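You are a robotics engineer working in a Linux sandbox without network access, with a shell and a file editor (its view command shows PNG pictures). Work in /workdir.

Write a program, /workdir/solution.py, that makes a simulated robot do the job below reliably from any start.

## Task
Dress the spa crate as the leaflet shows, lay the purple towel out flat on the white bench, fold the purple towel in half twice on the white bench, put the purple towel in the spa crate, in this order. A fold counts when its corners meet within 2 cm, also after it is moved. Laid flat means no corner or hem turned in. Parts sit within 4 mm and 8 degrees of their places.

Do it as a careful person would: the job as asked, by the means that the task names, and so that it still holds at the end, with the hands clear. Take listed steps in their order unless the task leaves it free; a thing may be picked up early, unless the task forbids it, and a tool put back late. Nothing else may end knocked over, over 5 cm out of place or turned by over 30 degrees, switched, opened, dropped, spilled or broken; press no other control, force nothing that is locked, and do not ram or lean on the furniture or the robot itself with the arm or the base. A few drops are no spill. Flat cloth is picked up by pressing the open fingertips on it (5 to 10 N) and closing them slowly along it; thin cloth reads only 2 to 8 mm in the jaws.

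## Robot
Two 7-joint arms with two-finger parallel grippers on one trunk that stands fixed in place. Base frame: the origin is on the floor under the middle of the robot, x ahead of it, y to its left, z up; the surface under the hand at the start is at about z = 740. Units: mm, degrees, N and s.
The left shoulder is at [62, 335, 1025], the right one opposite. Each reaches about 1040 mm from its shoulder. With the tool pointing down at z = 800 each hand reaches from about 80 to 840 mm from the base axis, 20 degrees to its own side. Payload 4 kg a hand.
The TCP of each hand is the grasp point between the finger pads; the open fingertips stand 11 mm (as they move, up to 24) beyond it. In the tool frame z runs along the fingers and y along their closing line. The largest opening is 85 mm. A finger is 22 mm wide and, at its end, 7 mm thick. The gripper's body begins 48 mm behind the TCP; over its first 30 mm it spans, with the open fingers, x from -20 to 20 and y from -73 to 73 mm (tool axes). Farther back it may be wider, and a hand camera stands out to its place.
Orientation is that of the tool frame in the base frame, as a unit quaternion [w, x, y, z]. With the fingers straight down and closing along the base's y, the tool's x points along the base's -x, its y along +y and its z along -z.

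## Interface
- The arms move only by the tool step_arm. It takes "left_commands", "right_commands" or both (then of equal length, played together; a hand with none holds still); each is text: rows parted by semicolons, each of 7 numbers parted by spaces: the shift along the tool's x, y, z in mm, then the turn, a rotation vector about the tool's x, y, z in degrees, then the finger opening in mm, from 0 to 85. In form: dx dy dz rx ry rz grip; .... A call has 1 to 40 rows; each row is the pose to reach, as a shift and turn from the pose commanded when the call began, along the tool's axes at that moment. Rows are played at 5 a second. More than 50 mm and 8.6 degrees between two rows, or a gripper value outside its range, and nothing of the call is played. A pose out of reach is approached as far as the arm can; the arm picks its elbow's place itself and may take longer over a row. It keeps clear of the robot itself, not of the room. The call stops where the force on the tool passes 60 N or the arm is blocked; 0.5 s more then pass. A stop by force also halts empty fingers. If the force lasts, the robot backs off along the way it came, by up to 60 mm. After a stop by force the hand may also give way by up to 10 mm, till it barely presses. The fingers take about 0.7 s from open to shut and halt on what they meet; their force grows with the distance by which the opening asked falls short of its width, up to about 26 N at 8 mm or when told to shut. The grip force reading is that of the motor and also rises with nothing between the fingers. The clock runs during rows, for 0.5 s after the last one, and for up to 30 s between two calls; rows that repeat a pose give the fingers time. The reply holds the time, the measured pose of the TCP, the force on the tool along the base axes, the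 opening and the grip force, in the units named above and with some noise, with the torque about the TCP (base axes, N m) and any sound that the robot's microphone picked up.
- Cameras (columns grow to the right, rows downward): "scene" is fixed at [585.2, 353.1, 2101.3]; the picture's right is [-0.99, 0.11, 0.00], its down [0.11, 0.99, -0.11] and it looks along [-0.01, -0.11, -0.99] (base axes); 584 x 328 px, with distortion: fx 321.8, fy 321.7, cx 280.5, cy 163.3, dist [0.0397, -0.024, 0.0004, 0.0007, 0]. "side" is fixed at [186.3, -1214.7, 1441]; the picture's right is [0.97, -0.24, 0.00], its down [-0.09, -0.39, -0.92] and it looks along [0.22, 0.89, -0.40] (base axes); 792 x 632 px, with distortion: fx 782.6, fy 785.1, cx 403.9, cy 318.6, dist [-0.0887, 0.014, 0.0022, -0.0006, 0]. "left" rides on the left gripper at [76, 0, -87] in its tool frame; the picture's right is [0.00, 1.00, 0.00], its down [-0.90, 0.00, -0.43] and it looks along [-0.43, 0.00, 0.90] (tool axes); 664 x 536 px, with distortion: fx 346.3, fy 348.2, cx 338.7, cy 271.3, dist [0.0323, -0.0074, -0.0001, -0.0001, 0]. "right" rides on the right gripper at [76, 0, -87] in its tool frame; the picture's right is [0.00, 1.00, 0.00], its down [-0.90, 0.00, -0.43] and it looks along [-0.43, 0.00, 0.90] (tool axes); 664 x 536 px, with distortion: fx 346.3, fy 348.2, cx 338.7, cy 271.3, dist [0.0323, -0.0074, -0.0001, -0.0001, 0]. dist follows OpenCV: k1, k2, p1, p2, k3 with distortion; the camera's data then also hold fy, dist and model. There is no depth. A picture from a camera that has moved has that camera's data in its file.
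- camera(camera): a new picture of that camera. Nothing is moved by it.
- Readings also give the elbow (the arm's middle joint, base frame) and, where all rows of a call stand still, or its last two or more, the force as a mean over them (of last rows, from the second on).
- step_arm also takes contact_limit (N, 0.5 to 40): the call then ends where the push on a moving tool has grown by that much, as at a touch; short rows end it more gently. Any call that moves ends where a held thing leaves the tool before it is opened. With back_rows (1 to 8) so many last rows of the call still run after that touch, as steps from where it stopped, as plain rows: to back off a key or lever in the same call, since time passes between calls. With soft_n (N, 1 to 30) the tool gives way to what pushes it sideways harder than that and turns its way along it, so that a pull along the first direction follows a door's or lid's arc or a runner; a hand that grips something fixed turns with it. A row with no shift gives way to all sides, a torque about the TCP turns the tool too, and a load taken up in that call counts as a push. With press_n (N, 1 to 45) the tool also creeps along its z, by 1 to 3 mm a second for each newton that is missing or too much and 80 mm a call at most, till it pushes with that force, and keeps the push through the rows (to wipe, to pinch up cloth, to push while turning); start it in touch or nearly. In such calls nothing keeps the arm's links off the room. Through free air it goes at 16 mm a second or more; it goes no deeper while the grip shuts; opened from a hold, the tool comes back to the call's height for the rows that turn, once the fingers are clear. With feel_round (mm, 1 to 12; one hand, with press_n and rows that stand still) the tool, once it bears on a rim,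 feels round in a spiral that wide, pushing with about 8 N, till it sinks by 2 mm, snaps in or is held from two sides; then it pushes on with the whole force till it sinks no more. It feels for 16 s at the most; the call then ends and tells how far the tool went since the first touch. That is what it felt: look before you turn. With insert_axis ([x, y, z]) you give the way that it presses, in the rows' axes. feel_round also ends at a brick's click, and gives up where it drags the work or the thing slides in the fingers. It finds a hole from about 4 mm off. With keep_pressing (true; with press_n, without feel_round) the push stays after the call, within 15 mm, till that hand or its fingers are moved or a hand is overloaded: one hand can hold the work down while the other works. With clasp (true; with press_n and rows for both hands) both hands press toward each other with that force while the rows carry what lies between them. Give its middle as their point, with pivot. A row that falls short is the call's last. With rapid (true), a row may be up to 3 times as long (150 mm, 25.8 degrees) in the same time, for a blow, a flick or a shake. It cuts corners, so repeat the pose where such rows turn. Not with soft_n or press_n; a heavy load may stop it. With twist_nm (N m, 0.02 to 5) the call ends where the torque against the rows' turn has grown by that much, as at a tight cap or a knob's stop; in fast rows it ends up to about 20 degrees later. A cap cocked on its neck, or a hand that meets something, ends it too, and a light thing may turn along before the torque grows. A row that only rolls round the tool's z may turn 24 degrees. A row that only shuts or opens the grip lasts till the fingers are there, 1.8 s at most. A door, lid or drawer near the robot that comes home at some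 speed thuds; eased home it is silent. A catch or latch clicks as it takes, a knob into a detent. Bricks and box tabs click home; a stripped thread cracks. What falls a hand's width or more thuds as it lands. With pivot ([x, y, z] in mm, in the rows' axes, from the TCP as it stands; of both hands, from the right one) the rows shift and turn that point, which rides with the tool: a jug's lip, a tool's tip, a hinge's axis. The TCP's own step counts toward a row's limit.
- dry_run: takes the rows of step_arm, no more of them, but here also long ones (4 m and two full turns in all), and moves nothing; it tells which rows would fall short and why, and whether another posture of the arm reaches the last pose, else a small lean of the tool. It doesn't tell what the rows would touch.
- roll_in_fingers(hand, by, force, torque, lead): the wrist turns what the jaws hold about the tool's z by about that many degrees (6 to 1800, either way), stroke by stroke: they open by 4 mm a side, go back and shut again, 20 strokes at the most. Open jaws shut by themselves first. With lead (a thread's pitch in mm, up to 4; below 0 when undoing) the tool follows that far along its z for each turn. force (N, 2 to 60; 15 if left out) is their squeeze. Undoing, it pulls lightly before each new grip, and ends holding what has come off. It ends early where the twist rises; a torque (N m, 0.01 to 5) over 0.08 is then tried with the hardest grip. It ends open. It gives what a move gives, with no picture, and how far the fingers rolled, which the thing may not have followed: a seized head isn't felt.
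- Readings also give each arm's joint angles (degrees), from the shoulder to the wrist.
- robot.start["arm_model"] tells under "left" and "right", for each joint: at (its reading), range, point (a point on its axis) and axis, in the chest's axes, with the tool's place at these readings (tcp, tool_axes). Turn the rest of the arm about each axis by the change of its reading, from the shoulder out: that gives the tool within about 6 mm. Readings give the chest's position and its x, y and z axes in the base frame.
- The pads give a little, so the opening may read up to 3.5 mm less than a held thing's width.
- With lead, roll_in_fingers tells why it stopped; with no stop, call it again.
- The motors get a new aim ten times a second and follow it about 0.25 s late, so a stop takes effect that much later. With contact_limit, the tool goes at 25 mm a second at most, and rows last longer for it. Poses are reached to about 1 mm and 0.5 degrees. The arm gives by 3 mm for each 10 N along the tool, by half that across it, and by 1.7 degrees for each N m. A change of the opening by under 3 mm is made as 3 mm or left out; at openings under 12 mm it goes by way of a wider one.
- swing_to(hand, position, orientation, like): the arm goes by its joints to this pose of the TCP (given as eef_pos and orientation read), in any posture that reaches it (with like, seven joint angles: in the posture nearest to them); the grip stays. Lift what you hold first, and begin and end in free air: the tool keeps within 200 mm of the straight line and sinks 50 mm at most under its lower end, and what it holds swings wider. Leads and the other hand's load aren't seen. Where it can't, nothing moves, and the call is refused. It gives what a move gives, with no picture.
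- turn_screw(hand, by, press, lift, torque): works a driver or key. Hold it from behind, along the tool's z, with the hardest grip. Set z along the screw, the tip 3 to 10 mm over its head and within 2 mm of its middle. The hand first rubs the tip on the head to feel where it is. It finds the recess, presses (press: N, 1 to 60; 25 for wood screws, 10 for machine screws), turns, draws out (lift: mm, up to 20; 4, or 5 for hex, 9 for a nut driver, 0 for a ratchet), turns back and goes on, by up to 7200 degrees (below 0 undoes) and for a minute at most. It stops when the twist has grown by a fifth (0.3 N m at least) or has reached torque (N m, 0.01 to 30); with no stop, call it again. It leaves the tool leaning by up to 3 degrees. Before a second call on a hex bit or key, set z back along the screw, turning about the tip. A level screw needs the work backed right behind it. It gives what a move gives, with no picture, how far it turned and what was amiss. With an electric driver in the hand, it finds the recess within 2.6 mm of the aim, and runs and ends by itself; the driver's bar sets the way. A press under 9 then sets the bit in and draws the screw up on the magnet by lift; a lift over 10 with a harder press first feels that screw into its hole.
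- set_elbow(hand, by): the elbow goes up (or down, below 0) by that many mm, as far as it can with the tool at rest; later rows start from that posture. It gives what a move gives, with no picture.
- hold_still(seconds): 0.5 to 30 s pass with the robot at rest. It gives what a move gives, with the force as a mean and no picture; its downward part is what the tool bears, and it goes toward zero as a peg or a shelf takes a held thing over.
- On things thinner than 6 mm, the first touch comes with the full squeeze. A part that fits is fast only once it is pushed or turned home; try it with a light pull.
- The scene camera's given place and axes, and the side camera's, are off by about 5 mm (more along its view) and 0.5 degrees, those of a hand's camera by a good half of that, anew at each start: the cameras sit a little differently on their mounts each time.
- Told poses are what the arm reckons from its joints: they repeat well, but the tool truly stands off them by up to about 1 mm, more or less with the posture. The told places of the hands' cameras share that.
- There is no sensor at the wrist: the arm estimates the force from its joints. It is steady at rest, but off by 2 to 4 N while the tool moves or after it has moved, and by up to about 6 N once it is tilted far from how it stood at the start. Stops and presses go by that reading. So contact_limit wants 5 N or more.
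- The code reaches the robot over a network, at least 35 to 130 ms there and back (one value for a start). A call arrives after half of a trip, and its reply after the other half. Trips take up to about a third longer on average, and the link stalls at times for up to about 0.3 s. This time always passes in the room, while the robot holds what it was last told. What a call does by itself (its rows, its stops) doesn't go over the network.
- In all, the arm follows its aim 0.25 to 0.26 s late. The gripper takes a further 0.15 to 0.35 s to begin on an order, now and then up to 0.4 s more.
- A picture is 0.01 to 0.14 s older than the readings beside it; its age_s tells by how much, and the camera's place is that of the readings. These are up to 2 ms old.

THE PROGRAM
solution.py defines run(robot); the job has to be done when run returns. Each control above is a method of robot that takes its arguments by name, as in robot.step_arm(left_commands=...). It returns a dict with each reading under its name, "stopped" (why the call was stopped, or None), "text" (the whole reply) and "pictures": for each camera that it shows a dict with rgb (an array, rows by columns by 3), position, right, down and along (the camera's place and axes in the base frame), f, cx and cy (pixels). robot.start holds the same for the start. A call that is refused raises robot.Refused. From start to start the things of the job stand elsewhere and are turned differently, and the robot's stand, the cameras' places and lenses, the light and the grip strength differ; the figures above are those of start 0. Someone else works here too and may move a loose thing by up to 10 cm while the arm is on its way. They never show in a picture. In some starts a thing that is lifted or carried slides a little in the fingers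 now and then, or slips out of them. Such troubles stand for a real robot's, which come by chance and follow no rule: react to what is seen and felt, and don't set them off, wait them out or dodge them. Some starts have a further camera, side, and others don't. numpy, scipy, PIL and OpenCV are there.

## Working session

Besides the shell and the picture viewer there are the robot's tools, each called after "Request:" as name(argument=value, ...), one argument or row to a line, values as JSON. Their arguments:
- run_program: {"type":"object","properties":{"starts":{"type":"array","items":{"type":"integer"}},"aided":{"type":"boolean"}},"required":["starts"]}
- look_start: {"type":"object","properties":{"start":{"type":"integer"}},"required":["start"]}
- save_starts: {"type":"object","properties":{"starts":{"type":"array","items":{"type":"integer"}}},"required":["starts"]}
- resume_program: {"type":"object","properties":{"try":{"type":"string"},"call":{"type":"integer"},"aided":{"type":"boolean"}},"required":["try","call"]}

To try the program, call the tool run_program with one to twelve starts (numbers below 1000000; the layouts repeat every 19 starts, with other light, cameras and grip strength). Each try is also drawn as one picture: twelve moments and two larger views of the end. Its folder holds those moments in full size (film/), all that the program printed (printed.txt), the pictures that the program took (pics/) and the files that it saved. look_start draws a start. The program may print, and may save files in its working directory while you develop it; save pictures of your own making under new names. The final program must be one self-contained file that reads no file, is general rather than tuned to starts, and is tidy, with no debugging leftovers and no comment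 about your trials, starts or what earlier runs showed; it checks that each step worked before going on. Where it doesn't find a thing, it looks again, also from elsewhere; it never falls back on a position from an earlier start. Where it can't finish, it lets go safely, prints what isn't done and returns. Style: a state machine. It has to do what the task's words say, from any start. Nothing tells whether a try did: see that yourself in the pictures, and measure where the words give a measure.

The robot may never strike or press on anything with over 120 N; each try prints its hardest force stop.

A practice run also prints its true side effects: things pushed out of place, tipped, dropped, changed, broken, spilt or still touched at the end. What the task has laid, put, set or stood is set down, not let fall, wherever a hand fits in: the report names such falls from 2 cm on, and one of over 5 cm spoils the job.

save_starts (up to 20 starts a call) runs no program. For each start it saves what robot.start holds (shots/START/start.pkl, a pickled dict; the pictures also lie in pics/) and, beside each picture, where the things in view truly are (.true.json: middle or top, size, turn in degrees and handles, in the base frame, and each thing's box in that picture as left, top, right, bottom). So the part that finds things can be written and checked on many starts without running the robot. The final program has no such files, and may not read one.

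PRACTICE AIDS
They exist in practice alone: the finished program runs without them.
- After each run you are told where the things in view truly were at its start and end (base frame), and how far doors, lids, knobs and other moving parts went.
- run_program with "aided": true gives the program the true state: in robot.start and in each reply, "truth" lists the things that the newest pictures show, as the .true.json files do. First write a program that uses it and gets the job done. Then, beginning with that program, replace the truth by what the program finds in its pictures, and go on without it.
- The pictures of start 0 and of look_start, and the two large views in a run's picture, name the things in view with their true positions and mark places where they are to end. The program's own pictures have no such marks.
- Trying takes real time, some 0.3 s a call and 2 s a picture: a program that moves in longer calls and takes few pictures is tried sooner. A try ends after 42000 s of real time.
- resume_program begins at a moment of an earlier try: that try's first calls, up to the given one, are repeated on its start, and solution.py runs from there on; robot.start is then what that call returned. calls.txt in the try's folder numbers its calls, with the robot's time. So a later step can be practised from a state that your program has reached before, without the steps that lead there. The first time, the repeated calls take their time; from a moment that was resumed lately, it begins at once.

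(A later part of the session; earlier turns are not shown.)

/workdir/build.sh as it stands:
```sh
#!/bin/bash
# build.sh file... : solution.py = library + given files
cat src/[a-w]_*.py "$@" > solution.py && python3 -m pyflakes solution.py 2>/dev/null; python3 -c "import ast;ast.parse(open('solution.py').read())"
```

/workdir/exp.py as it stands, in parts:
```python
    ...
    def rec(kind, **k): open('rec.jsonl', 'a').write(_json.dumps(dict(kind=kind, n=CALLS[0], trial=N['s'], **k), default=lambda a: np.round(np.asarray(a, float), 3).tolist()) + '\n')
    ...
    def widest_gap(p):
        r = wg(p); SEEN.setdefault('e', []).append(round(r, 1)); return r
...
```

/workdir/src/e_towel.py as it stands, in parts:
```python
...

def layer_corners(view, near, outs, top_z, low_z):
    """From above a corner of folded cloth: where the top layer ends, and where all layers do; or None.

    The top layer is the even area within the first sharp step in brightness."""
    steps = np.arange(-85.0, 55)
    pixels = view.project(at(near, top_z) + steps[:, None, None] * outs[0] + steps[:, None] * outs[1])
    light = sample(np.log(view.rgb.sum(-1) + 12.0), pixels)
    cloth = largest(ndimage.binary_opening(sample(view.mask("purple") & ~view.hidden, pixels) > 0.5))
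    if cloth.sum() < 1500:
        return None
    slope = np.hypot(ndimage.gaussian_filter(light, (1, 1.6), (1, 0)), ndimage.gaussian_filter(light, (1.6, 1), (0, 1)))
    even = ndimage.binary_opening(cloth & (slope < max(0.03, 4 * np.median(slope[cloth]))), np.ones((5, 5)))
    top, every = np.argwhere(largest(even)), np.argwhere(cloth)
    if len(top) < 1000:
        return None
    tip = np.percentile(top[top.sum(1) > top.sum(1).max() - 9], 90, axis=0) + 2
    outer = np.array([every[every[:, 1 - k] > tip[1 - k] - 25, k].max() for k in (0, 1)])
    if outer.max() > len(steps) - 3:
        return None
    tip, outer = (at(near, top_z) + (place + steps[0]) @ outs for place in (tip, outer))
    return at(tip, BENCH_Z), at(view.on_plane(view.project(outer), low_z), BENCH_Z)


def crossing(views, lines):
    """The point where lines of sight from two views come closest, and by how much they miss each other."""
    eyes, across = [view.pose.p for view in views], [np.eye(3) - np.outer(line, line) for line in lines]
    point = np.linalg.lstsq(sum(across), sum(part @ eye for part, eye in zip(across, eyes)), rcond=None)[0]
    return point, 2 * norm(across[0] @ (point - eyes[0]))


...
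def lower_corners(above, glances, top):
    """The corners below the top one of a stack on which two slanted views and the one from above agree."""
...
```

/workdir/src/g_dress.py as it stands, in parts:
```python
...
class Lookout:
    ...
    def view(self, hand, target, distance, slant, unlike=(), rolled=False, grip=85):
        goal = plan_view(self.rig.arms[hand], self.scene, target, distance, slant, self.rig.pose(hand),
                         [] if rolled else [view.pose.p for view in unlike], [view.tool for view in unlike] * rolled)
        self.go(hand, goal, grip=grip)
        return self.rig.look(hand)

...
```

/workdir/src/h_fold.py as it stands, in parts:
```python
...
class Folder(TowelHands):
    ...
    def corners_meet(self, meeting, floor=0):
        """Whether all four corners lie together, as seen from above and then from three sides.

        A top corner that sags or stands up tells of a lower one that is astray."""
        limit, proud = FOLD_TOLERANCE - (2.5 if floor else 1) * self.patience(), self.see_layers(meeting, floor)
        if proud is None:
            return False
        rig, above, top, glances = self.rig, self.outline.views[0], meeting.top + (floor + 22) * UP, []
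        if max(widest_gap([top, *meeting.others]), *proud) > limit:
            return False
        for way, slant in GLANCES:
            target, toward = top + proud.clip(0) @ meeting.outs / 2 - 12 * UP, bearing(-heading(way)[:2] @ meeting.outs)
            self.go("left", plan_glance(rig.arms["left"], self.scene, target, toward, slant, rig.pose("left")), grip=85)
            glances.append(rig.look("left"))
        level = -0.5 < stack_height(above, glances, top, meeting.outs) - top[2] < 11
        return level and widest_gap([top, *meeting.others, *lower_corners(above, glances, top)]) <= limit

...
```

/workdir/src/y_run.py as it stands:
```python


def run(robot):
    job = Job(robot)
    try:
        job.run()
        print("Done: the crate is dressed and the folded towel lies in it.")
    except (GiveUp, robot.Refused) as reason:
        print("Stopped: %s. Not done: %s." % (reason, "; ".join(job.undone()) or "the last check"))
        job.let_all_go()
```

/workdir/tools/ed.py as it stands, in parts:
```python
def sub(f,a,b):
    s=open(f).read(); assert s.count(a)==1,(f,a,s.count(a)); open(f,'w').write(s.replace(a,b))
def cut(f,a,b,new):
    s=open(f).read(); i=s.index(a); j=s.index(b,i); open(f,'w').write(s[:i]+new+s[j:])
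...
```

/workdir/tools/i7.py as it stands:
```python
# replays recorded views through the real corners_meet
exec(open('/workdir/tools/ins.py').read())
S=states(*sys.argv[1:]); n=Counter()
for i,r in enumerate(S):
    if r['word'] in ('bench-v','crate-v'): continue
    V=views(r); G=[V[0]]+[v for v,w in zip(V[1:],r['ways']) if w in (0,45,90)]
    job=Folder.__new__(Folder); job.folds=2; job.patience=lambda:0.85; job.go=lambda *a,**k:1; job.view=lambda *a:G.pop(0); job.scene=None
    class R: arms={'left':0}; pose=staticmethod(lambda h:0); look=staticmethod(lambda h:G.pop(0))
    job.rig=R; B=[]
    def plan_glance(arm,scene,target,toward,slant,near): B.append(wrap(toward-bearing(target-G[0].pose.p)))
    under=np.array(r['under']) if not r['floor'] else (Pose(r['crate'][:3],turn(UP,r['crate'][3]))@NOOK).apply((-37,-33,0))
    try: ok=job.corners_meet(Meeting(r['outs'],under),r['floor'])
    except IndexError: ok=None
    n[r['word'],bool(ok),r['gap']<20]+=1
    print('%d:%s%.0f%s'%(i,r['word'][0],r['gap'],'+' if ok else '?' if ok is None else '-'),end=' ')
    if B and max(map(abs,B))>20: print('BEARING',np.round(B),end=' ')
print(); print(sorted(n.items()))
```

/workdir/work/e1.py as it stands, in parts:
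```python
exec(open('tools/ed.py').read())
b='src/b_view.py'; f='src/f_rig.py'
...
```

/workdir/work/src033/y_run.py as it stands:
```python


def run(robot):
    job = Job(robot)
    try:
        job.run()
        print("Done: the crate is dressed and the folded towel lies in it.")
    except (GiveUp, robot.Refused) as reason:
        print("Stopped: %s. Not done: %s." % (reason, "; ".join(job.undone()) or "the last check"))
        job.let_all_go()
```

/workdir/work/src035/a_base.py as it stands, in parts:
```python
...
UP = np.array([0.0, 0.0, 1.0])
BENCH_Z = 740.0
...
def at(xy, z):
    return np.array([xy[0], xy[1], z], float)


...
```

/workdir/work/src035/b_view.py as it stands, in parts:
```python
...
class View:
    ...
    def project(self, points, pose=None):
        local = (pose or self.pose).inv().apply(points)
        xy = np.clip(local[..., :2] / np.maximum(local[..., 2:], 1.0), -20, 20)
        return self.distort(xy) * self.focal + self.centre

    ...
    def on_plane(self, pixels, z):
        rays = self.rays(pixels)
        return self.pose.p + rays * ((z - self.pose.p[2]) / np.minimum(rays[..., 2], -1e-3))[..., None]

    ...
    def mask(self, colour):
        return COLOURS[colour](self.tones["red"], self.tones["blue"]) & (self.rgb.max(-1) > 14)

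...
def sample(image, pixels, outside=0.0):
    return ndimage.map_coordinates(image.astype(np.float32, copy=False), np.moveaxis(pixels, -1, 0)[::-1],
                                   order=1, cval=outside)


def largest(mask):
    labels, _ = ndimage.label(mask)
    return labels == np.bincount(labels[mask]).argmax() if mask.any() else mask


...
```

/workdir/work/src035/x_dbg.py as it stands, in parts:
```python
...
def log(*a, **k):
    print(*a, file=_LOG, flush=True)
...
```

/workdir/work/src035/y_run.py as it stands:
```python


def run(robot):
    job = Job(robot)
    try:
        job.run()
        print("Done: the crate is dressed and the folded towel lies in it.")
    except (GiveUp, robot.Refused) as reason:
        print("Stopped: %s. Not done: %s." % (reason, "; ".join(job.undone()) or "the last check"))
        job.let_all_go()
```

```bash
cd /workdir && cat src/f_rig.py
```

```text
# ---------------------------------------------------------------- moving

PARKS = {"left": Pose((430, 540, 1100), tool_axes(10, 12)), "right": Pose((440, -370, 1100), tool_axes(15, 12))}


class Rig:
    """The robot's controls in terms of poses in the base frame."""

    def __init__(self, robot):
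        self.robot = robot
        self.reading = dict(robot.start)
        chest = np.array(robot.start["chest position"], float)
        self.arms = {hand: Arm(robot.start["arm_model"][hand], chest) for hand in HANDS}
        self.grip = {hand: min(85.0, self.opening(hand)) for hand in HANDS}
        self.mount = {hand: Pose() for hand in HANDS}
        self.white, self.fell_short = {}, False

    def pose(self, hand):
        w, x, y, z = self.reading[hand + "_orientation"]
        return Pose(self.reading[hand + "_eef_pos"], Rotation.from_quat([x, y, z, w]).as_matrix())

    def opening(self, hand):
        return self.reading[hand + "_opening"]

    def force(self, hand):
        return np.array(self.reading[hand + "_force"], float)

    def joints(self, hand):
        return np.array(self.reading[hand + "_joint angles"], float)

    def swivel(self, hand):
        angles = np.arange(-120.0, 121.0, 3.0)
        elbows = [self.arms[hand].solve(self.pose(hand), angle)[2] for angle in angles]
        return angles[np.argmin(norm(np.array(elbows) - self.reading[hand + "_elbow"]))]

    def look(self, camera):
        picture = self.robot.camera(camera=camera)["pictures"][camera]
        rider = (self.mount[camera], self.pose(camera), self.opening(camera)) if camera in HANDS else ()
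        view = View(picture, *rider, white=self.white.get(camera))
        self.white[camera] = view.white
        return view

    def note(self, reply):
        self.reading.update(reply)
        return reply["stopped"]

    def play(self, rows, **options):
        """Plays {hand: [(pose, opening), ...]}; gives the reason of a stop, or None."""
        count = max(len(track) for track in rows.values())
        origin = {hand: self.pose(hand) for hand in rows}
        for first in range(0, count, 40):
            commands = {}
            for hand, track in rows.items():
                track = (track + track[-1:] * count)[first:min(count, first + 40)]
                back = origin[hand].inv()
                steps = [(back @ pose, grip) for pose, grip in track]
                commands[hand + "_commands"] = "; ".join(
                    " ".join("%.2f" % v for v in (*step.p, *rotvec(step.R), grip)) for step, grip in steps)
                origin[hand], self.grip[hand] = track[-1]
            stopped = self.note(self.robot.step_arm(**commands, **options))
            self.fell_short = "out of reach" in self.reading["text"]
            if stopped or self.fell_short:
                return stopped or "out of reach"
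        return None

    def track(self, hand, poses, grip=None, step=45.0, swing=8.0, start=None):
        """Rows that lead through the poses, each of at most `step` mm and `swing` degrees."""
        grip = self.grip[hand] if grip is None else grip
        rows, last = [], start or self.pose(hand)
        for pose in poses:
            count = int(np.ceil(max(norm(pose.p - last.p) / step, norm(rotvec(last.R.T @ pose.R)) / swing, 1e-6)))
            rows += [(between(last, pose, k / count), grip) for k in range(1, count + 1)]
            last = pose
        return rows

    def move(self, hand, *poses, grip=None, step=45.0, swing=8.0, rest=0, **options):
        rows = self.track(hand, poses, grip, step, swing)
        return self.play({hand: rows + rows[-1:] * rest}, **options)

    def together(self, paths, step=25.0, **options):
        """Leads the hands through {hand: [pose, ...]}, so that they reach their poses at the same times."""
        rows, last = {hand: [] for hand in paths}, {hand: self.pose(hand) for hand in paths}
        for leg in zip(*paths.values()):
            count = max(len(self.track(hand, [pose], step=step, start=last[hand])) for hand, pose in zip(paths, leg))
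            for hand, pose in zip(paths, leg):
                rows[hand] += [(between(last[hand], pose, k / count), self.grip[hand]) for k in range(1, count + 1)]
                last[hand] = pose
        return self.play(rows, **options)

    def shift(self, hand, by, **options):
        return self.move(hand, self.pose(hand).moved(by), **options)

    def set_grip(self, hand, grip, rows=1, **options):
        """Takes the fingers to an opening, evenly over so many rows."""
        here = self.pose(hand)
        widths = np.linspace(min(85.0, self.opening(hand)), grip, rows + 1)[1:]
        return self.play({hand: [(here, max(0.0, width)) for width in widths]}, **options)

    def sweep(self, hand, start, goal, solids):
        """Poses from start to goal, by the roll and the detour that keep the joints free and the hand clear."""
        arm, axis = self.arms[hand], np.cross(start.R[:, 2], goal.R[:, 2])
        lean = unit(axis) * angle_between(start.R[:, 2], goal.R[:, 2])
        roll = rotvec((from_rotvec(lean) @ start.R).T @ goal.R)[2]
        middle = (start.p + goal.p) / 2
        outward = unit(at(middle - arm.shoulder, 0))
        inward = (at(arm.shoulder + 520 * outward, middle[2]) - middle) * 0.7
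        upright = np.cross(unit(start.R[:, 2] + goal.R[:, 2]), unit(0.4 * outward - UP)) * 57
        options = []
        for whole, bulge, swing in product((roll, roll - 360 * np.sign(roll)), (0 * UP, inward), (0 * UP, upright)):
            count = int(np.ceil(max((norm(goal.p - start.p) + 2 * norm(bulge)) / 45,
                                    (np.hypot(norm(lean), whole) + 2 * norm(swing)) / 8, 1e-6)))
            share = np.linspace(0, 1, count + 1)[:, None]
            arc = np.sin(np.pi * share)
            path = Pose(start.p + share * (goal.p - start.p) + arc * bulge,
                        from_rotvec(arc * swing) @ from_rotvec(share * lean) @ start.R @ from_rotvec(share * whole * UP))
            last = np.unwrap(arm.solve(path)[0][:, 6], period=360)
            last += 360 * np.round((self.joints(hand)[6] - last[0]) / 360)
            ease = np.minimum(arm.ease(path), 160 - np.abs(last))[count // 6:]
            room = clearance(path, self.grip[hand], solids)
            options.append((min(ease.min(), 14) + 3 * min(room.min(), 15) - 0.15 * count, path))
        path = max(options, key=lambda option: option[0])[1]
        return [path[k] for k in range(1, len(path.p))]

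    def route(self, hand, goal, height, solids, grip=None, step=45.0):
        """Rows up to a height, across and down to the goal."""
        here = self.pose(hand)
        start, end = here.at_height(max(here.p[2], height)), goal.at_height(max(goal.p[2], height))
        poses = [start] * int(start.p[2] > here.p[2] + 1) + self.sweep(hand, start, end, solids)
        return self.track(hand, poses + [goal] * int(end.p[2] > goal.p[2] + 1), grip, step + 0.1, 8.1)

    def swing(self, hand, goal):
        """Goes by the joints into the usual posture, elbow up; tells whether it did."""
        x, y, z, w = Rotation.from_matrix(goal.R).as_quat().tolist()
        try:
            return not self.note(self.robot.swing_to(hand=hand, position=goal.p.tolist(), orientation=[w, x, y, z],
                                                     like=self.arms[hand].solve(goal)[0].tolist()))
        except self.robot.Refused:
            return False

    def raise_elbows(self, *hands):
        for hand in hands:
            if abs(self.swivel(hand)) > 20 and self.pose(hand).p[2] > BENCH_Z + 90:
                self.note(self.robot.set_elbow(hand=hand, by=200))

    def travel(self, goals, height, solids, grip=None, step=45.0):
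        """Takes each hand to its goal over everything lower than the height; tells whether they got there."""
        self.raise_elbows(*goals)
        stopped = self.play({hand: self.route(hand, goal, height, solids, grip, step) for hand, goal in goals.items()})
        if self.fell_short:
            for hand, goal in goals.items():
                if not self.is_at(hand, goal):
                    self.move(hand, self.pose(hand).at_height(max(self.pose(hand).p[2], 1020)))
                    self.swing(hand, PARKS[hand])
                    stopped = self.play({hand: self.route(hand, goal, height, solids, grip, step)})
        return (not stopped or self.fell_short) and all(self.is_at(hand, goal) for hand, goal in goals.items())

    def is_at(self, hand, goal):
        miss = goal.inv() @ self.pose(hand)
        return norm(miss.p) < 6 and norm(rotvec(miss.R)) < 3
```

```bash
cd /workdir && cp -r src work/src036 && python3 - <<'EOF'
exec(open('tools/ed.py').read())
cut(t,'def layer_corners(','def crossing(','''STEPS = np.arange(-85.0, 55)


def layers_seen(view, near, outs):
    """A corner of folded cloth, drawn in steps along its two hems: the brightness, the cloth, and its top layer.

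    The top layer is the even area within the first sharp step in brightness."""
    pixels = view.project(near + STEPS[:, None, None] * outs[0] + STEPS[:, None] * outs[1])
    light = sample(np.log(view.rgb.sum(-1) + 12.0), pixels)
    cloth = largest(ndimage.binary_opening(sample(view.mask("purple") & ~view.hidden, pixels) > 0.5))
    slope = np.hypot(ndimage.gaussian_filter(light, (1, 1.6), (1, 0)), ndimage.gaussian_filter(light, (1.6, 1), (0, 1)))
    even = cloth & (slope < max(0.03, 4 * np.median(slope[cloth]))) if cloth.any() else cloth
    return light, cloth, largest(ndimage.binary_opening(even, np.ones((5, 5))))


def layer_corners(view, near, outs, top_z, low_z):
    """From above a corner of folded cloth: where the top layer ends, and where all layers do; or None."""
    every, top = map(np.argwhere, layers_seen(view, at(near, top_z), outs)[1:])
    if len(every) < 1500 or len(top) < 1000:
        return None
    tip = np.percentile(top[top.sum(1) > top.sum(1).max() - 9], 90, axis=0) + 2
    outer = np.array([every[every[:, 1 - k] > tip[1 - k] - 25, k].max() for k in (0, 1)])
    if outer.max() > len(STEPS) - 3:
        return None
    tip, outer = (at(near, top_z) + (place + STEPS[0]) @ outs for place in (tip, outer))
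    return at(tip, BENCH_Z), at(view.on_plane(view.project(outer), low_z), BENCH_Z)


def short_corners(view, top, outs):
    """The corner, if any, of a layer that shows as a bright strip beside the top one and breaks off before that ends."""
    light, cloth, upper = layers_seen(view, top - 5 * UP, outs)
    strip = ndimage.binary_erosion(cloth) & ~ndimage.binary_dilation(upper, iterations=2) & (STEPS > 2)[:, None]
    shade = np.where(strip, ndimage.gaussian_filter(light, 0.7), 0).max(0)
    ends = (np.roll(shade, -3) < shade - 0.14) & (strip.sum(0) >= 3) & (STEPS >= -25) & (STEPS < -5)
    return [top + np.array([STEPS[strip[:, k]].max() + 1.5, STEPS[k] + 5]) @ outs for k in np.flatnonzero(ends)[:1]]


''')
sub(h,'''        return level and widest_gap([top, *meeting.others, *lower_corners(above, glances, top)]) <= limit''',
'''        below = lower_corners(above, glances, top) + short_corners(glances[-1], top, meeting.outs)
        return level and widest_gap([top, *meeting.others, *below]) <= limit''')
EOF
cat tools/ed.py; grep -n "def largest" -A8 src/*.py; cat tools/common.py | head -20; ./build.sh src/y_run.py; time python3 tools/i7.py
```

```text
def sub(f,a,b):
    s=open(f).read(); assert s.count(a)==1,(f,a,s.count(a)); open(f,'w').write(s.replace(a,b))
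def cut(f,a,b,new):
    s=open(f).read(); i=s.index(a); j=s.index(b,i); open(f,'w').write(s[:i]+new+s[j:])
h,t,g,x='src/h_fold.py','src/e_towel.py','src/g_dress.py','src/x_dbg.py'
src/b_view.py:135:def largest(mask):
src/b_view.py-136-    labels, _ = ndimage.label(mask)
src/b_view.py-137-    return labels == np.bincount(labels[mask]).argmax() if mask.any() else mask
src/b_view.py-138-
src/b_view.py-139-
src/b_view.py-140-class Grid:
src/b_view.py-141-    """A top view of part of the bench: rows run along x, columns along y."""
src/b_view.py-142-
src/b_view.py-143-    def __init__(self, low, high, cell):
import pickle, json, glob, sys, os, time
sys.path.insert(0,'/workdir/tools')
from mont import mont
for _f in sorted(glob.glob('/workdir/src/[a-w]_*.py')):
    exec(compile(open(_f).read(), _f, 'exec'))
def load(png,opening=85.,mount=Pose()):
    d=json.load(open(png[:-4]+'.json')); d['rgb']=cv2.imread(png)[...,::-1]
    v=View(d,mount,None,opening); v.name=png
    if png[:-4].endswith(('left','right')):
        a=np.radians(25.5); Rc=np.array([[0,1,0],[-np.cos(a),0,-np.sin(a)],[-np.sin(a),0,np.cos(a)]]).T
        v.tool=v.told@Pose([76,0,-87],Rc).inv()
    return v
def truth(s):
    T={}
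    for f in glob.glob(f'/workdir/shots/{s%19}/pics/*.true.json')+glob.glob(f'/workdir/shots/{s%19+19}/pics/*.true.json'):
        for th in json.load(open(f))['things']: T.setdefault(th['name']+('_top' if 'top' in th else ''),th)
    return T
def body(t):
    x = heading(t['yaw']); a = np.radians(t['tilt'])
    z = np.cos(a) * UP + np.sin(a) * heading(t['yaw'] - 90)
0:b26- 2:l31- 3:p31- 4:b8+ 5:l17- 6:p17+ 8:b18- 10:l22- 11:p22- 12:b16+ 14:l22- 16:p21- 17:b15+ 18:l13+ 19:p14+ 20:b9+ 21:l10+ 22:p14+ 23:b9+ 24:l23- 25:p22- 27:b13+ 28:l17- 29:p16- 30:b16- 32:l25- 33:p17+ 35:b22- 37:l21- 38:p22- 39:b27- 41:b20- 43:b9+ 44:l8+ 45:p5+ 46:b15+ 47:b29- 49:b14+ 50:l26- 51:p14+ 52:b38- 53:b13+ 54:b9+ 55:l24- 56:p19+ 57:b11+ 58:b11+ 59:l19- 61:p25- 62:b11+ 63:b19- 65:l22- 66:p17- 67:b15+ 69:l24- 70:p28- 71:b23- 73:b11+ 74:l12+ 75:p13+ 76:b34- 78:b17+ 79:p20- 80:b21- 81:b13+ 82:p13+ 83:b17+ 84:b9+ 85:p23- 86:b9+ 87:p13+ 88:b12+ 89:p15+ 90:b22- 91:b17? 92:b9+ 93:p18+ 94:b82- 95:b13+ 96:b14- 97:b11+ 98:p10- 99:b22- 100:b9+ 101:p22- 102:b16- 103:p10- 104:b23- 105:b9+ 106:p11+ 107:b12+ 108:p160- 109:b18+ 110:p25- 111:b21- 112:b22- 113:b7+ 114:p8+ 115:b12+ 116:p22- 117:b18- 118:b13+ 119:b10+ 120:p24- 121:b12+ 122:b13+ 123:p48- 
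[(('bench', False, np.False_), 14), (('bench', False, np.True_), 8), (('bench', True, np.True_), 35), (('laid', False, np.False_), 10), (('laid', False, np.True_), 3), (('laid', True, np.True_), 4), (('pulled', False, np.False_), 15), (('pulled', False, np.True_), 4), (('pulled', True, np.True_), 14)]
real	0m39.951s
user	0m39.297s
sys	0m0.808s
```

```bash
cd /workdir && grep -n "short_corners\|layers_seen" src/*.py && ls runs | tail -14 && cat tools/st.py | head -30 && sed -n 1,110p src/g_dress.py
```

```text
src/e_towel.py:181:def layers_seen(view, near, outs):
src/e_towel.py:195:    every, top = map(np.argwhere, layers_seen(view, at(near, top_z), outs)[1:])
src/e_towel.py:206:def short_corners(view, top, outs):
src/e_towel.py:208:    light, cloth, upper = layers_seen(view, top - 5 * UP, outs)
src/h_fold.py:318:        below = lower_corners(above, glances, top) + short_corners(glances[-1], top, meeting.outs)
035_start435
035_start436
036_start440
036_start441
036_start442
036_start443
036_start444
036_start445
036_start446
036_start447
036_start448
036_start449
036_start450
036_start451
import glob,re,sys
for run in sys.argv[1:]:
  for d in sorted(glob.glob('/workdir/keep/%s_start*'%run)):
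    L=open(d+'/log.txt').read().split('\n'); out=[]
    for i,l in enumerate(L):
        if l.startswith('stow #'):
            s=''
            for m in L[i+1:i+9]:
                a=re.match(r'  pinch .*lean (\S+) .*\[([\d.]+)\]$',m); b=re.match(r'  release .*\]\), ([\d.]+), ',m); c=re.search(r'layers .* max (\d+)',m)
                if a and not s: s+='%s %s'%(a[1],a[2])
                elif b and '>' not in s: s+='>'+b[1]
                elif c: s+=' gap'+c[1]; break
                elif m.startswith('start_over'): s+=' OVER'; break
            out.append(s)
    if out: print(d[-12:],' | '.join(out))


# ---------------------------------------------------------------- the job: looking round

PATIENCE_SECONDS = 25000.0


class GiveUp(Exception):
    """A step has failed too often."""


class Lookout:
    """Keeps the scene up to date with the hands' cameras."""

    def __init__(self, robot):
        self.rig, self.scene, self.tries, self.part = Rig(robot), Scene(), Counter(), None
        self.began = time.monotonic()

    def patience(self):
        """The share of the time for the job that is left."""
        return 1 - (time.monotonic() - self.began) / PATIENCE_SECONDS

    def count(self, what, limit):
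        self.tries[what] += 1
        if self.tries[what] > limit:
            raise GiveUp("%s failed %d times" % (what, limit))

    def park(self, *hands):
        goals = {hand: PARKS[hand] for hand in hands if not self.rig.is_at(hand, PARKS[hand])}
        if goals:
            self.rig.travel(goals, 1000, self.scene.solids())

    def go(self, hand, goal, height=CLEAR_Z + 35, **options):
        """Takes one hand to a pose, with the other out of its way."""
        self.park(*set(HANDS) - {hand})
        return self.rig.travel({hand: goal}, height, self.scene.solids(), **options)

    def view(self, hand, target, distance, slant, unlike=(), rolled=False, grip=85):
        goal = plan_view(self.rig.arms[hand], self.scene, target, distance, slant, self.rig.pose(hand),
                         [] if rolled else [view.pose.p for view in unlike], [view.tool for view in unlike] * rolled)
        self.go(hand, goal, grip=grip)
        return self.rig.look(hand)

    def barred(self, view):
        """The pixels where no part is to be sought: off the bench, on the leaflet's drawings, on the crate's label."""
        barred = view.hidden | ~view.cover(box_corners((198, -400, BENCH_Z), (978, 780, BENCH_Z + 70)))
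        barred |= view.cover(self.scene.leaflet.apply(on_leaflet([(-215, 15), (215, 15), (215, 300), (-215, 300)])))
        return barred

    def covers(self, view, held=()):
        """The pixels where the crate may be hidden."""
        solids = [solid for part in PARTS if self.scene.place_of(part) for solid in part_solids(part, self.scene.place_of(part))]
        towel = ndimage.binary_dilation(ndimage.binary_opening(view.mask("purple"), iterations=2), iterations=6)
        return np.any([view.hidden, towel] + [view.cover(solid.corners(), 2) for solid in [*solids, *held]], axis=0)

    def find_crate(self, views):
        crate, score = locate(views, CRATE_MARKS, np.arange(0.0, 360, 4))
        if score > 1.4:
            self.scene.crate = crate
        return score > 1.4

    def follow_crate(self, view, held=()):
        """Fits the crate to a view, where it stood or else wherever it now shows; tells whether it fits."""
        known = self.scene.crate
        for anew in (False, True):
            if not anew or self.find_crate([view, self.rig.look("scene")]):
                crate, _, agreed, shown = fit_crate([view], self.scene.crate, covers=[self.covers(view, held)])
                if agreed > max(45, 0.7 * shown):
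                    self.scene.crate = crate
                    return True
        self.scene.crate = known
        return False

    def crate_has_moved(self, view, held=()):
        crate, _, agreed, shown = fit_crate([view], self.scene.crate, covers=[self.covers(view, held)])
        return shown > 70 and (agreed < 0.4 * shown or agreed > 0.75 * shown and norm(crate.p - self.scene.crate.p) > 7)

    def watch_crate(self, hand, held=lambda: (), grip=85):
        """Looks at the whole crate until its edges fit; gives that view."""
        views = []
        for _ in range(5):
            views.append(self.view(hand, self.scene.crate.p, 370, 10, views[-2:], rolled=True, grip=grip))
            if self.follow_crate(views[-1], held()):
                return views[-1]
        raise GiveUp("the crate's edges don't show")

    def calibrate(self, hand):
        """Finds how the hand's camera sits on its mount, from three views of the crate with the wrist rolled."""
        views = []
        for _ in range(8):
            views = views[-2:] + [self.view(hand, self.scene.crate.p, 400, 16, views[-2:], rolled=True)]
            self.find_crate(views[-1:])
            crate, mount, agreed, shown = fit_crate(views, self.scene.crate, calibrate=True)
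            if len(views) == 3 and agreed > max(200, 0.75 * shown):
                self.scene.crate, self.rig.mount[hand] = crate, mount
                for view in views:
                    view.pose = view.told @ mount
                return views
        raise GiveUp("the crate's edges don't show")

    def find_parts(self, views):
        """Notes the loose parts that the views show; gives the doubt about each that two of them show."""
        barred, doubts = [self.barred(view) for view in views], {}
        for part in (part for part in PARTS if part not in self.scene.seated):
            patches = [patch for patch in map(Patch.find, views, [part] * len(views), barred) if patch]
            patches.sort(key=lambda patch: -patch.area * (1.2 - patch.cut.mean()))
            patches = [patch for patch in patches if norm(patch.place - patches[0].place) < 90][:3]
            if len(patches) > 1 or patches and part not in self.scene.loose:
                pose, doubt = pose_part(part, patches, self.scene.surfaces)
                if len(patches) > 1:
```

```bash
cd /workdir && ls keep/036_start442 | head -8; grep -n -i "reach" keep/036_start442/log.txt | cut -c1-520 | head -8; echo; grep -h -i "reach" keep/036_start44[0134]/log.txt | cut -c1-420 | head -8; head -c 600 runs/036_start442/calls.txt
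```

```text
calls.txt
film
film.png
log.txt
looks.json
pics
printed.txt
rec.jsonl
17:    #72 step_arm  ['out of reach'] [] ('r', [323.5, 328.5, 985.4], [-1.2, -0.4, 0.0], 53.7)
18:    #73 step_arm  ['out of reach'] [] ('r', [323.1, 327.9, 992.1], [-0.9, -1.1, 0.2], 53.7)
25:    #92 step_arm  ['out of reach'] [] ('r', [324.4, 324.3, 990.0], [-0.2, -0.4, 0.7], 53.7)
26:    #93 step_arm  ['out of reach'] [] ('r', [324.2, 322.7, 996.9], [-1.0, -0.4, 0.6], 53.7)
108:    #311 step_arm  ['out of reach'] [] ('l', [611.1, 664.0, 1115.6], [1.3, -0.2, 0.3], 2.9) ('r', [624.6, 291.0, 1028.4], [-0.7, 0.7, 1.0], 2.4)
111:    #316 step_arm  ['out of reach'] [] ('l', [609.7, 665.6, 1115.8], [0.2, -1.4, -0.9], 2.9)
122:    #352 step_arm  ['out of reach'] [] ('l', [619.0, 680.7, 1095.0], [0.4, -1.5, -0.2], 4.4) ('r', [628.9, 285.3, 1026.6], [-0.1, 0.7, 1.4], 5.3)
125:    #357 step_arm  ['out of reach'] [] ('l', [617.2, 681.3, 1094.9], [1.6, -0.6, -0.5], 4.4)

    #109 step_arm  ['out of reach'] [] ('r', [546.5, 299.4, 954.2], [1.6, 0.4, -0.9], 48.0)
    #110 step_arm  ['out of reach'] [] ('r', [545.9, 297.8, 963.3], [1.5, 0.5, -0.7], 48.0)
    #270 step_arm  ['out of reach'] [] ('l', [723.8, 462.3, 1094.9], [0.4, 0.9, -1.5], 32.9)
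    #373 step_arm  ['out of reach'] [] ('r', [545.6, 298.9, 970.8], [1.9, 0.2, -1.0], 48.0)
    #374 step_arm  ['out of reach'] [] ('r', [544.7, 298.0, 982.6], [1.0, -0.1, -0.9], 48.0)
    #581 step_arm  ['out of reach'] [] ('r', [540.1, 298.9, 971.3], [0.8, -1.0, -0.2], 48.4)
    #582 step_arm  ['out of reach'] [] ('r', [538.8, 298.0, 982.4], [-0.1, -0.4, -0.2], 48.4)
    #71 step_arm  ['out of reach'] [] ('r', [312.7, 303.6, 983.8], [2.1, -0.5, -2.2], 53.6)
1 1.0 s step_arm
2 3.6 s set_elbow
3 9.3 s step_arm
4 10.5 s swing_to
5 11.4 s swing_to
6 11.5 s camera
7 11.6 s camera
8 11.7 s camera
9 16.2 s step_arm
10 16.2 s camera
11 21.1 s step_arm
12 21.2 s camera
13 27.8 s step_arm
14 27.9 s camera
15 32.4 s step_arm
16 35.6 s step_arm
17 35.7 s camera
18 39.2 s step_arm
19 39.3 s camera
20 45.3 s step_arm
21 45.4 s camera
22 52.6 s step_arm
23 52.7 s camera
24 60.6 s step_arm
25 60.7 s camera
26 72.4 s step_arm
27 74.4 s step_arm
28 74.5 s camera
29 76.1 s set_elbow
30 77.3 s step_arm
31 77.4 s camera
32 80.6 s step_arm
33 80.7 s camera
34 83.0 s s
```

```bash
cd /workdir && sed -n 1,95p src/e_plan.py
```

```text
# ---------------------------------------------------------------- what stands where

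CLEAR_Z = BENCH_Z + 130


class Solid:
    """A box, or a cylinder about its z."""

    def __init__(self, pose, half, round_=False):
        self.pose, self.half, self.round = pose, np.asarray(half, float), round_

    @staticmethod
    def span(frame, low, high):
        return Solid(frame @ Pose(np.add(low, high) / 2), np.subtract(high, low) / 2)

    def distance(self, points):
        local = np.abs((points - self.pose.p) @ self.pose.R)
        if self.round:
            local = np.stack([np.hypot(local[..., 0], local[..., 1]), local[..., 2]], -1)
        over = local - self.half[-local.shape[-1]:]
        return norm(np.maximum(over, 0)) + np.minimum(over.max(-1), 0)

    def corners(self):
        return self.pose.apply(box_corners(-self.half, self.half))


BENCH = Solid.span(Pose(), (198, -400, 0), (978, 780, BENCH_Z))
SURROUNDINGS = [Solid.span(Pose(), (980, -2000, 0), (2000, 2000, 3000)),
                Solid.span(Pose(), (-1000, 790, 0), (2000, 2000, 3000)),
                Solid.span(Pose(), (-1000, -2000, 0), (2000, -590, 1150)),
                Solid.span(Pose(), (-200, -430, 0), (150, 430, 1500))]


def part_solids(part, pose):
    if part is BOW:
        return [Solid.span(pose, (-39, -12, -19), (39, 14, 32)), Solid.span(pose, (-8, -5, -35), (8, 8, 0))]
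    if part is BOTTLE:
        return [Solid(pose @ Pose((0, 0, -10)), (20, 20, 45), True), Solid(pose, (13, 13, 55), True)]
    return [Solid(pose, part.half, part.round)]


class Scene:
    """What has been found so far."""

    def __init__(self):
        self.crate = self.board = self.leaflet = self.towel = None
        self.loose, self.seated = {}, {}

    def place_of(self, part):
        return self.crate @ self.seated[part] if part in self.seated else self.loose.get(part)

    def crate_holds(self, points, margin=0):
        return (np.abs(self.crate.inv().apply(points)[..., :2]) < CRATE_HALF + margin).all()

    def surfaces(self, place):
        """The heights over the bench on which a part may rest there."""
        return (FLOOR, POCKET_FLOOR, INSERT_TOP) if self.crate_holds(place) else (0, BOARD_TOP)

    def things(self, without=None):
        """The solids on the bench."""
        solids = [self.towel] if self.towel else []
        if self.leaflet:
            solids.append(Solid(self.leaflet @ Pose(on_leaflet([(0, 150)])[0], turn((1, 0, 0), 57.5)), (220, 160, 10)))
        if self.board:
            solids += [Solid.span(self.board, (-70, -115, 0), (70, 115, BOARD_TOP)),
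                       Solid.span(self.board, (-17, -90, 0), (17, -79, 26))]
        if self.crate:
            (x, y), spans = CRATE_HALF, []
            spans += [((-x, -y, 0), (x, y, FLOOR)), ((-x, -y, 0), (INSERT_EDGE, y, INSERT_TOP))]
            spans += [((u, -y, 0), (u + WALL, y, RIM)) for u in (-x, x - WALL)]
            spans += [((-x, v, 0), (x, v + WALL, RIM)) for v in (-y, y - WALL)]
            solids += [Solid.span(self.crate, *span) for span in spans]
        for part in PARTS:
            if part is not without and self.place_of(part):
                solids += part_solids(part, self.place_of(part))
        return solids

    def solids(self, without=None):
        return [BENCH, *SURROUNDINGS, *self.things(without)]


FINGER_BALLS = 14


def hand_balls(opening):
    """Balls that fill the hand, the fingers' first: their middles in the tool's frame, and their radii."""
    half, tip = np.asarray(opening) / 2, tip_reach(np.asarray(opening))
    finger = [(x, half + 4, tip - 3.5, 4) for x in (-7.5, 0, 7.5)]
    finger += [(x, half + r, tip - back, r) for x in (-5, 5) for back, r in ((16, 6.5), (30, 8))]
    sides = [(0, half + 13, tip - 48, 17), (0, 44 + half / 5, -65, 24), (0, 22, -68, 22), (81, 12, -97, 30)]
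    balls = [(x, side * y, z, r) for group in (finger, sides) for x, y, z, r in group for side in (1, -1)]
    balls += [(0, 0, -68, 22), (50, 0, -125, 28)] + [(0, 0, z, 50) for z in range(-120, -330, -50)]
    return (np.stack([np.stack(np.broadcast_arrays(x, y, z, half)[:3], -1) for x, y, z, _ in balls], -2),
```

```bash
cd /workdir && sed -n 100,126p keep/036_start442/log.txt | cut -c1-330; python3 - <<'EOF'
import json
for l in open('/workdir/keep/036_start442/rec.jsonl'):
    r=json.loads(l)
    print(list(r.keys()) if isinstance(r,dict) else type(r)); break
EOF
grep -n "rec.jsonl" -B12 -A6 src/x_dbg.py | cut -c1-220 | head -60
```

```text
spread #296 t=676 real=1755  
  lay at [347. 514.] 0
hang #296 t=676 real=1757  
  pinch #301 ['l [319. 715.] c2@37 lean -25/0 m-51'] [2.9]
catch #303 t=698 real=1806  
    lowest #307 [533. 435. 911.] err [-0. -5.  0.]
lay_out #310 t=718 real=1882  
  lay at [319. 514.] 0
    #311 step_arm  ['out of reach'] [] ('l', [611.1, 664.0, 1115.6], [1.3, -0.2, 0.3], 2.9) ('r', [624.6, 291.0, 1028.4], [-0.7, 0.7, 1.0], 2.4)
  LOST at ['line 2109, in lay_out', 'line 1999, in lay', 'line 1968, in carry'] [2.9, 2.4]
  release #311 [('r', array([ 627.,  310., 1014.]), 2.4, array([-1.,  1.,  1.]))]
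    #316 step_arm  ['out of reach'] [] ('l', [609.7, 665.6, 1115.8], [0.2, -1.4, -0.9], 2.9)
  release #318 [('l', array([330., 438., 757.]), 2.9, array([0., 0., 1.]))]
  see #326 a0.326 box [135. 406.] doubt 1.0 ['c2@2', 'c1@1'] T 531,592,3 698,588,3 335,407,3 528,529,27 open 0.35 top 44
hang #326 t=753 real=1969  
  pinch #331 ['l [354. 448.] c2@45 lean -15/0 m-4'] [0.0]
  pinch #336 ['l [354. 448.] c2@45 lean -15/0 m-4'] [0.0]
  pinch #341 ['l [354. 448.] c2@44 lean -15/0 m-4'] [4.4]
catch #344 t=788 real=2064  
    lowest #348 [554. 399. 905.] err [ 0.  8. -3.]
lay_out #351 t=821 real=2189  
  lay at [319. 514.] 0
    #352 step_arm  ['out of reach'] [] ('l', [619.0, 680.7, 1095.0], [0.4, -1.5, -0.2], 4.4) ('r', [628.9, 285.3, 1026.6], [-0.1, 0.7, 1.4], 5.3)
  LOST at ['line 2109, in lay_out', 'line 1999, in lay', 'line 1968, in carry'] [4.4, 5.3]
  release #352 [('r', array([ 631.,  304., 1012.]), 5.3, array([-0.,  1.,  1.]))]
    #357 step_arm  ['out of reach'] [] ('l', [617.2, 681.3, 1094.9], [1.6, -0.6, -0.5], 4.4)
  release #359 [('l', array([330., 438., 757.]), 4.4, array([-0.,  1.,  1.]))]
['kind', 'n', 'trial', 'word', 'ns', 'ways', 'top', 'proud', 'outs', 'under', 'k', 'floor', 'crate', 'white']
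```

```bash
cd /workdir && sed -n 300,318p runs/036_start442/calls.txt | cut -c1-500; grep -n "lay at\|reach" keep/036_start442/log.txt | cut -c1-200 | head -50; python3 - <<'EOF'
import json,collections
print(collections.Counter(json.loads(l)['kind'] for l in open('/workdir/keep/036_start442/rec.jsonl')))
EOF
sed -n 1,60p src/x_dbg.py | cut -c1-240; sed -n '/^class Arm/,/^class /p' src/a_base.py
```

```text
300 689.0 s step_arm
301 690.0 s step_arm
302 691.6 s step_arm
303 698.0 s step_arm
304 701.6 s step_arm
305 701.6 s camera
306 703.1 s step_arm
307 703.2 s camera
308 707.9 s step_arm
309 716.1 s step_arm
310 717.9 s step_arm
311 723.4 s step_arm
312 725.6 s step_arm
313 727.8 s step_arm
314 729.1 s set_elbow
315 732.9 s step_arm
316 733.7 s step_arm
317 735.9 s step_arm
318 738.8 s step_arm
10:  lay at [333. 514.] -7
14:  lay at [347. 514.] 0
17:    #72 step_arm  ['out of reach'] [] ('r', [323.5, 328.5, 985.4], [-1.2, -0.4, 0.0], 53.7)
18:    #73 step_arm  ['out of reach'] [] ('r', [323.1, 327.9, 992.1], [-0.9, -1.1, 0.2], 53.7)
22:  lay at [347. 514.] 0
25:    #92 step_arm  ['out of reach'] [] ('r', [324.4, 324.3, 990.0], [-0.2, -0.4, 0.7], 53.7)
26:    #93 step_arm  ['out of reach'] [] ('r', [324.2, 322.7, 996.9], [-1.0, -0.4, 0.6], 53.7)
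88:  lay at [333. 493.] 0
97:  lay at [319. 514.] 0
101:  lay at [347. 514.] 0
107:  lay at [319. 514.] 0
108:    #311 step_arm  ['out of reach'] [] ('l', [611.1, 664.0, 1115.6], [1.3, -0.2, 0.3], 2.9) ('r', [624.6, 291.0, 1028.4], [-0.7, 0.7, 1.0], 2.4)
111:    #316 step_arm  ['out of reach'] [] ('l', [609.7, 665.6, 1115.8], [0.2, -1.4, -0.9], 2.9)
121:  lay at [319. 514.] 0
122:    #352 step_arm  ['out of reach'] [] ('l', [619.0, 680.7, 1095.0], [0.4, -1.5, -0.2], 4.4) ('r', [628.9, 285.3, 1026.6], [-0.1, 0.7, 1.4], 5.3)
125:    #357 step_arm  ['out of reach'] [] ('l', [617.2, 681.3, 1094.9], [1.6, -0.6, -0.5], 4.4)
136:  lay at [305. 507.] 0
137:    #393 step_arm  ['out of reach'] [] ('l', [610.3, 691.3, 1088.1], [-0.5, -0.4, -0.8], 3.3) ('r', [617.9, 266.1, 1037.1], [-0.8, 0.4, 0.7], 3.5)
140:    #398 step_arm  ['out of reach'] [] ('l', [608.4, 691.1, 1087.6], [0.3, 0.2, 0.2], 3.3)
144:  lay at [347. 514.] 0
150:  lay at [347. 521.] -7
151:    #424 step_arm  ['out of reach'] [] ('l', [643.8, 627.8, 1123.4], [-0.7, -0.4, -0.1], 3.5) ('r', [615.1, 281.0, 1025.6], [-0.6, 0.6, 1.5], 2.9)
154:    #429 step_arm  ['out of reach'] [] ('l', [643.8, 628.0, 1123.3], [0.0, -0.8, 1.1], 3.5)
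162:  lay at [333. 514.] -7
163:    #455 step_arm  ['out of reach'] [] ('l', [633.9, 616.0, 1123.6], [0.9, -0.3, 0.0], 4.0) ('r', [603.8, 279.7, 1030.2], [0.0, -0.2, 0.5], 3.5)
166:    #460 step_arm  ['out of reach'] [] ('l', [634.1, 616.9, 1123.0], [1.3, -0.3, 0.3], 4.0)
170:  lay at [347. 514.] 0
172:    #472 step_arm  ['out of reach'] [] ('l', [618.9, 566.3, 1017.6], [0.6, -0.7, 0.1], 52.4)
179:  lay at [319. 514.] 0
183:  lay at [347. 514.] 0
186:    #518 step_arm  ['out of reach'] [] ('r', [323.5, 327.0, 979.0], [-0.9, -0.8, -0.8], 53.2)
187:    #519 step_arm  ['out of reach'] [] ('r', [323.2, 325.3, 988.9], [-0.9, -0.5, -0.5], 53.2)
Counter({'inspect': 3})


import time as _time, json as _json, traceback as _tb
_LOG = open('log.txt', 'a')
np.set_printoptions(suppress=True, linewidth=200, precision=1)
def log(*a, **k):
    print(*a, file=_LOG, flush=True)
T0 = _time.time()
KNOWN = {}; LOOKS = []; CALLS = [0]
NAMES = {'jar': 'bath salts jar', 'bottle': 'citrus lotion bottle', 'candle': 'red votive candle', 'soap': 'guest soap', 'bow': 'yellow clip bow'}
def body(t):
    x = heading(t['yaw']); a = np.radians(t['tilt'])
    z = np.cos(a) * UP + np.sin(a) * heading(t['yaw'] - 90)
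    return Pose(t['centre'], np.stack([x, np.cross(z, x), z], -1))
class Spy:
    def __init__(self, robot):
        self._r = robot; self.start = robot.start; self.Refused = robot.Refused; self.learn(robot.start); self.t = 0
    def learn(self, r):
        for t in r.get('truth', []):
            if 'centre' in t: KNOWN[t['name']] = t
    def __getattr__(self, name):
        def call(**k):
            CALLS[0] += 1
            try: r = getattr(self._r, name)(**k)
            except self.Refused as e: log('    REFUSED', name, str(e)[:150]); raise
            self.learn(r); self.t = r.get('time', self.t); text = r.get('text', '')
            flags = [w for w in ('out of reach', 'leant', 'left the tool', 'heard') if w in text]
            if (r.get('stopped') or flags) and name != 'set_elbow':
                hands = [h for h in HANDS if h + '_commands' in k or k.get('hand') == h]
                log('    #%d %s' % (CALLS[0], name), (r.get('stopped') or '').replace('stopped in ', '').replace('the force on the tool changed', 'touch')[:42], flags, [l for l in text.split('\n') if 'heard' in l or 'leant' in l][:1], *[(h[
            if 'left_elbow' in r and norm(np.array(r['left_elbow']) - (-221, 418, 1436)) < 240: log('    elbow #%d' % CALLS[0], r['left_elbow'], r['left_eef_pos'])
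            if name == 'swing_to' and self.t > 14: log('    #%d' % CALLS[0], name, k.get('hand'))
            return r
        return call
_look = Rig.look
def look(self, camera):
    v = _look(self, camera); v.n = CALLS[0]
    m = self.mount.get(camera, Pose())
    LOOKS.append(dict(n=v.n, camera=camera, opening=v.opening, mount=[m.p.tolist(), m.R.tolist()], truth=dict(KNOWN)))
    _json.dump(LOOKS, open('looks.json', 'w'))
    return v
Rig.look = look
def err(part, pose):
    t = KNOWN.get(NAMES[part.name])
    if not t or pose is None: return 'none' if pose is None else str(pose.p)
    B = body(t); return 'err %s dz %.0f dx %.0f' % (pose.p - B.p, angle_between(pose.R[:, 2], B.R[:, 2]), 0 if part.round else angle_between(pose.R[:, 0], B.R[:, 0]))
_follow = follow_part
def follow_part(part, view, pose, *a, **k):
    r = _follow(part, view, pose, *a, **k)
    log('    follow #%d' % view.n, part.name, 'from', err(part, pose), '->', err(part, r)); return r
_pose_part = pose_part
def pose_part(part, patches, s):
    r = _pose_part(part, patches, s); t = KNOWN.get(NAMES[part.name])
    bad = t and (norm(r[0].p - t['centre']) > 4 or angle_between(r[0].R[:, 2], body(t).R[:, 2]) > 8)
    if bad and r[1] < 1 and len(patches) > 1 or part is getattr(JOB[0], 'part', None): log('    pose', [p.view.n for p in patches], part.name, err(part, r[0]), '%.1f' % r[1], 'BAD' if bad else '')
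    return r
_fit_crate = fit_crate
def fit_crate(views, crate, calibrate=False, covers=None):
    r = _fit_crate(views, crate, calibrate, covers); t = KNOWN.get('spa crate')
    if len(views) == 3 or (not calibrate and (r[2] < 0.75 * r[3] or r[2] < 70 or t and norm(r[0].p[:2] - t['centre'][:2]) > 2)):
class Arm:
    """Shoulder, elbow and wrist of one arm, for telling which poses it reaches with ease."""

    def __init__(self, model, chest):
        point, axis = np.array(model["point"]), np.array(model["axis"])
        self.shoulder = at(point[0], point[1][2]) + chest
        self.upper = norm(point[3] - point[1])
        self.lower = norm(point[5] - point[3])
        self.hand = norm(np.array(model["tcp"]) - point[5])
        self.low, self.high = np.array(model["range"]).T
        links = [UP, point[3] - point[1], point[5] - point[3], np.array(model["tcp"]) - point[5]]
        self.sign = np.ones(7)
        self.sign[::2] = [np.sign(a @ link) for a, link in zip(axis[::2], links)]

    def solve(self, pose, swivel=0.0):
        """Joint readings, the spare reach in mm, the elbow and the wrist."""
        wrist = pose.p - self.hand * pose.R[..., 2]
        span = wrist - self.shoulder
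        length = norm(span)
        spare = self.upper + self.lower - length
        length = np.clip(length, 150.0, self.upper + self.lower - 0.5)[..., None]
        along = unit(span)
        side = unit(np.cross(UP, along))
        rise = np.cross(along, side)
        s = np.radians(swivel)
        foot = (self.upper ** 2 - self.lower ** 2 + length ** 2) / (2 * length)
        bulge = np.cos(s) * rise + np.sin(s) * side
        upper = foot * along + np.sqrt(self.upper ** 2 - foot ** 2) * bulge
        hinge = np.cross(bulge, along)
        u, f, z = unit(upper), unit(length * along - upper), pose.R[..., 2]

        def angle(a, b, about):
            return np.degrees(np.arctan2((np.cross(a, b) * about).sum(-1), (a * b).sum(-1)))

        lift = unit(np.cross(UP, u) + 1e-3 * side)
        lift = lift * np.sign((lift * side).sum(-1, keepdims=True) + 1e-9)
        bend = unit(np.cross(f, z) + 1e-6 * hinge)
        q = np.stack([bearing(np.cross(lift, UP)), angle(UP, u, lift), angle(lift, hinge, u), angle(u, f, hinge),
                      angle(hinge, bend, f), angle(f, z, bend), angle(bend, -pose.R[..., 1], z)], -1)
        return q * self.sign, spare, self.shoulder + upper, wrist

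    def ease(self, pose):
        """How far (in degrees) the pose keeps the joints from their ends and the upper arm from leaning back."""
        q, spare, _, _ = self.solve(pose)
        room = np.minimum(q - self.low, self.high - q) - [0, 0, 0, 3, 15, 3, 15]
        return np.min([room.min(-1), np.abs(q[..., 5]) - 12, (spare - 12) / 2, q[..., 1] + 12], axis=0)


def tip_reach(opening):
    """How far the fingertips stand beyond the TCP."""
    return 24.2 - 57.15 + np.sqrt(57.15 ** 2 - (opening / 2 - 5.5) ** 2)
```

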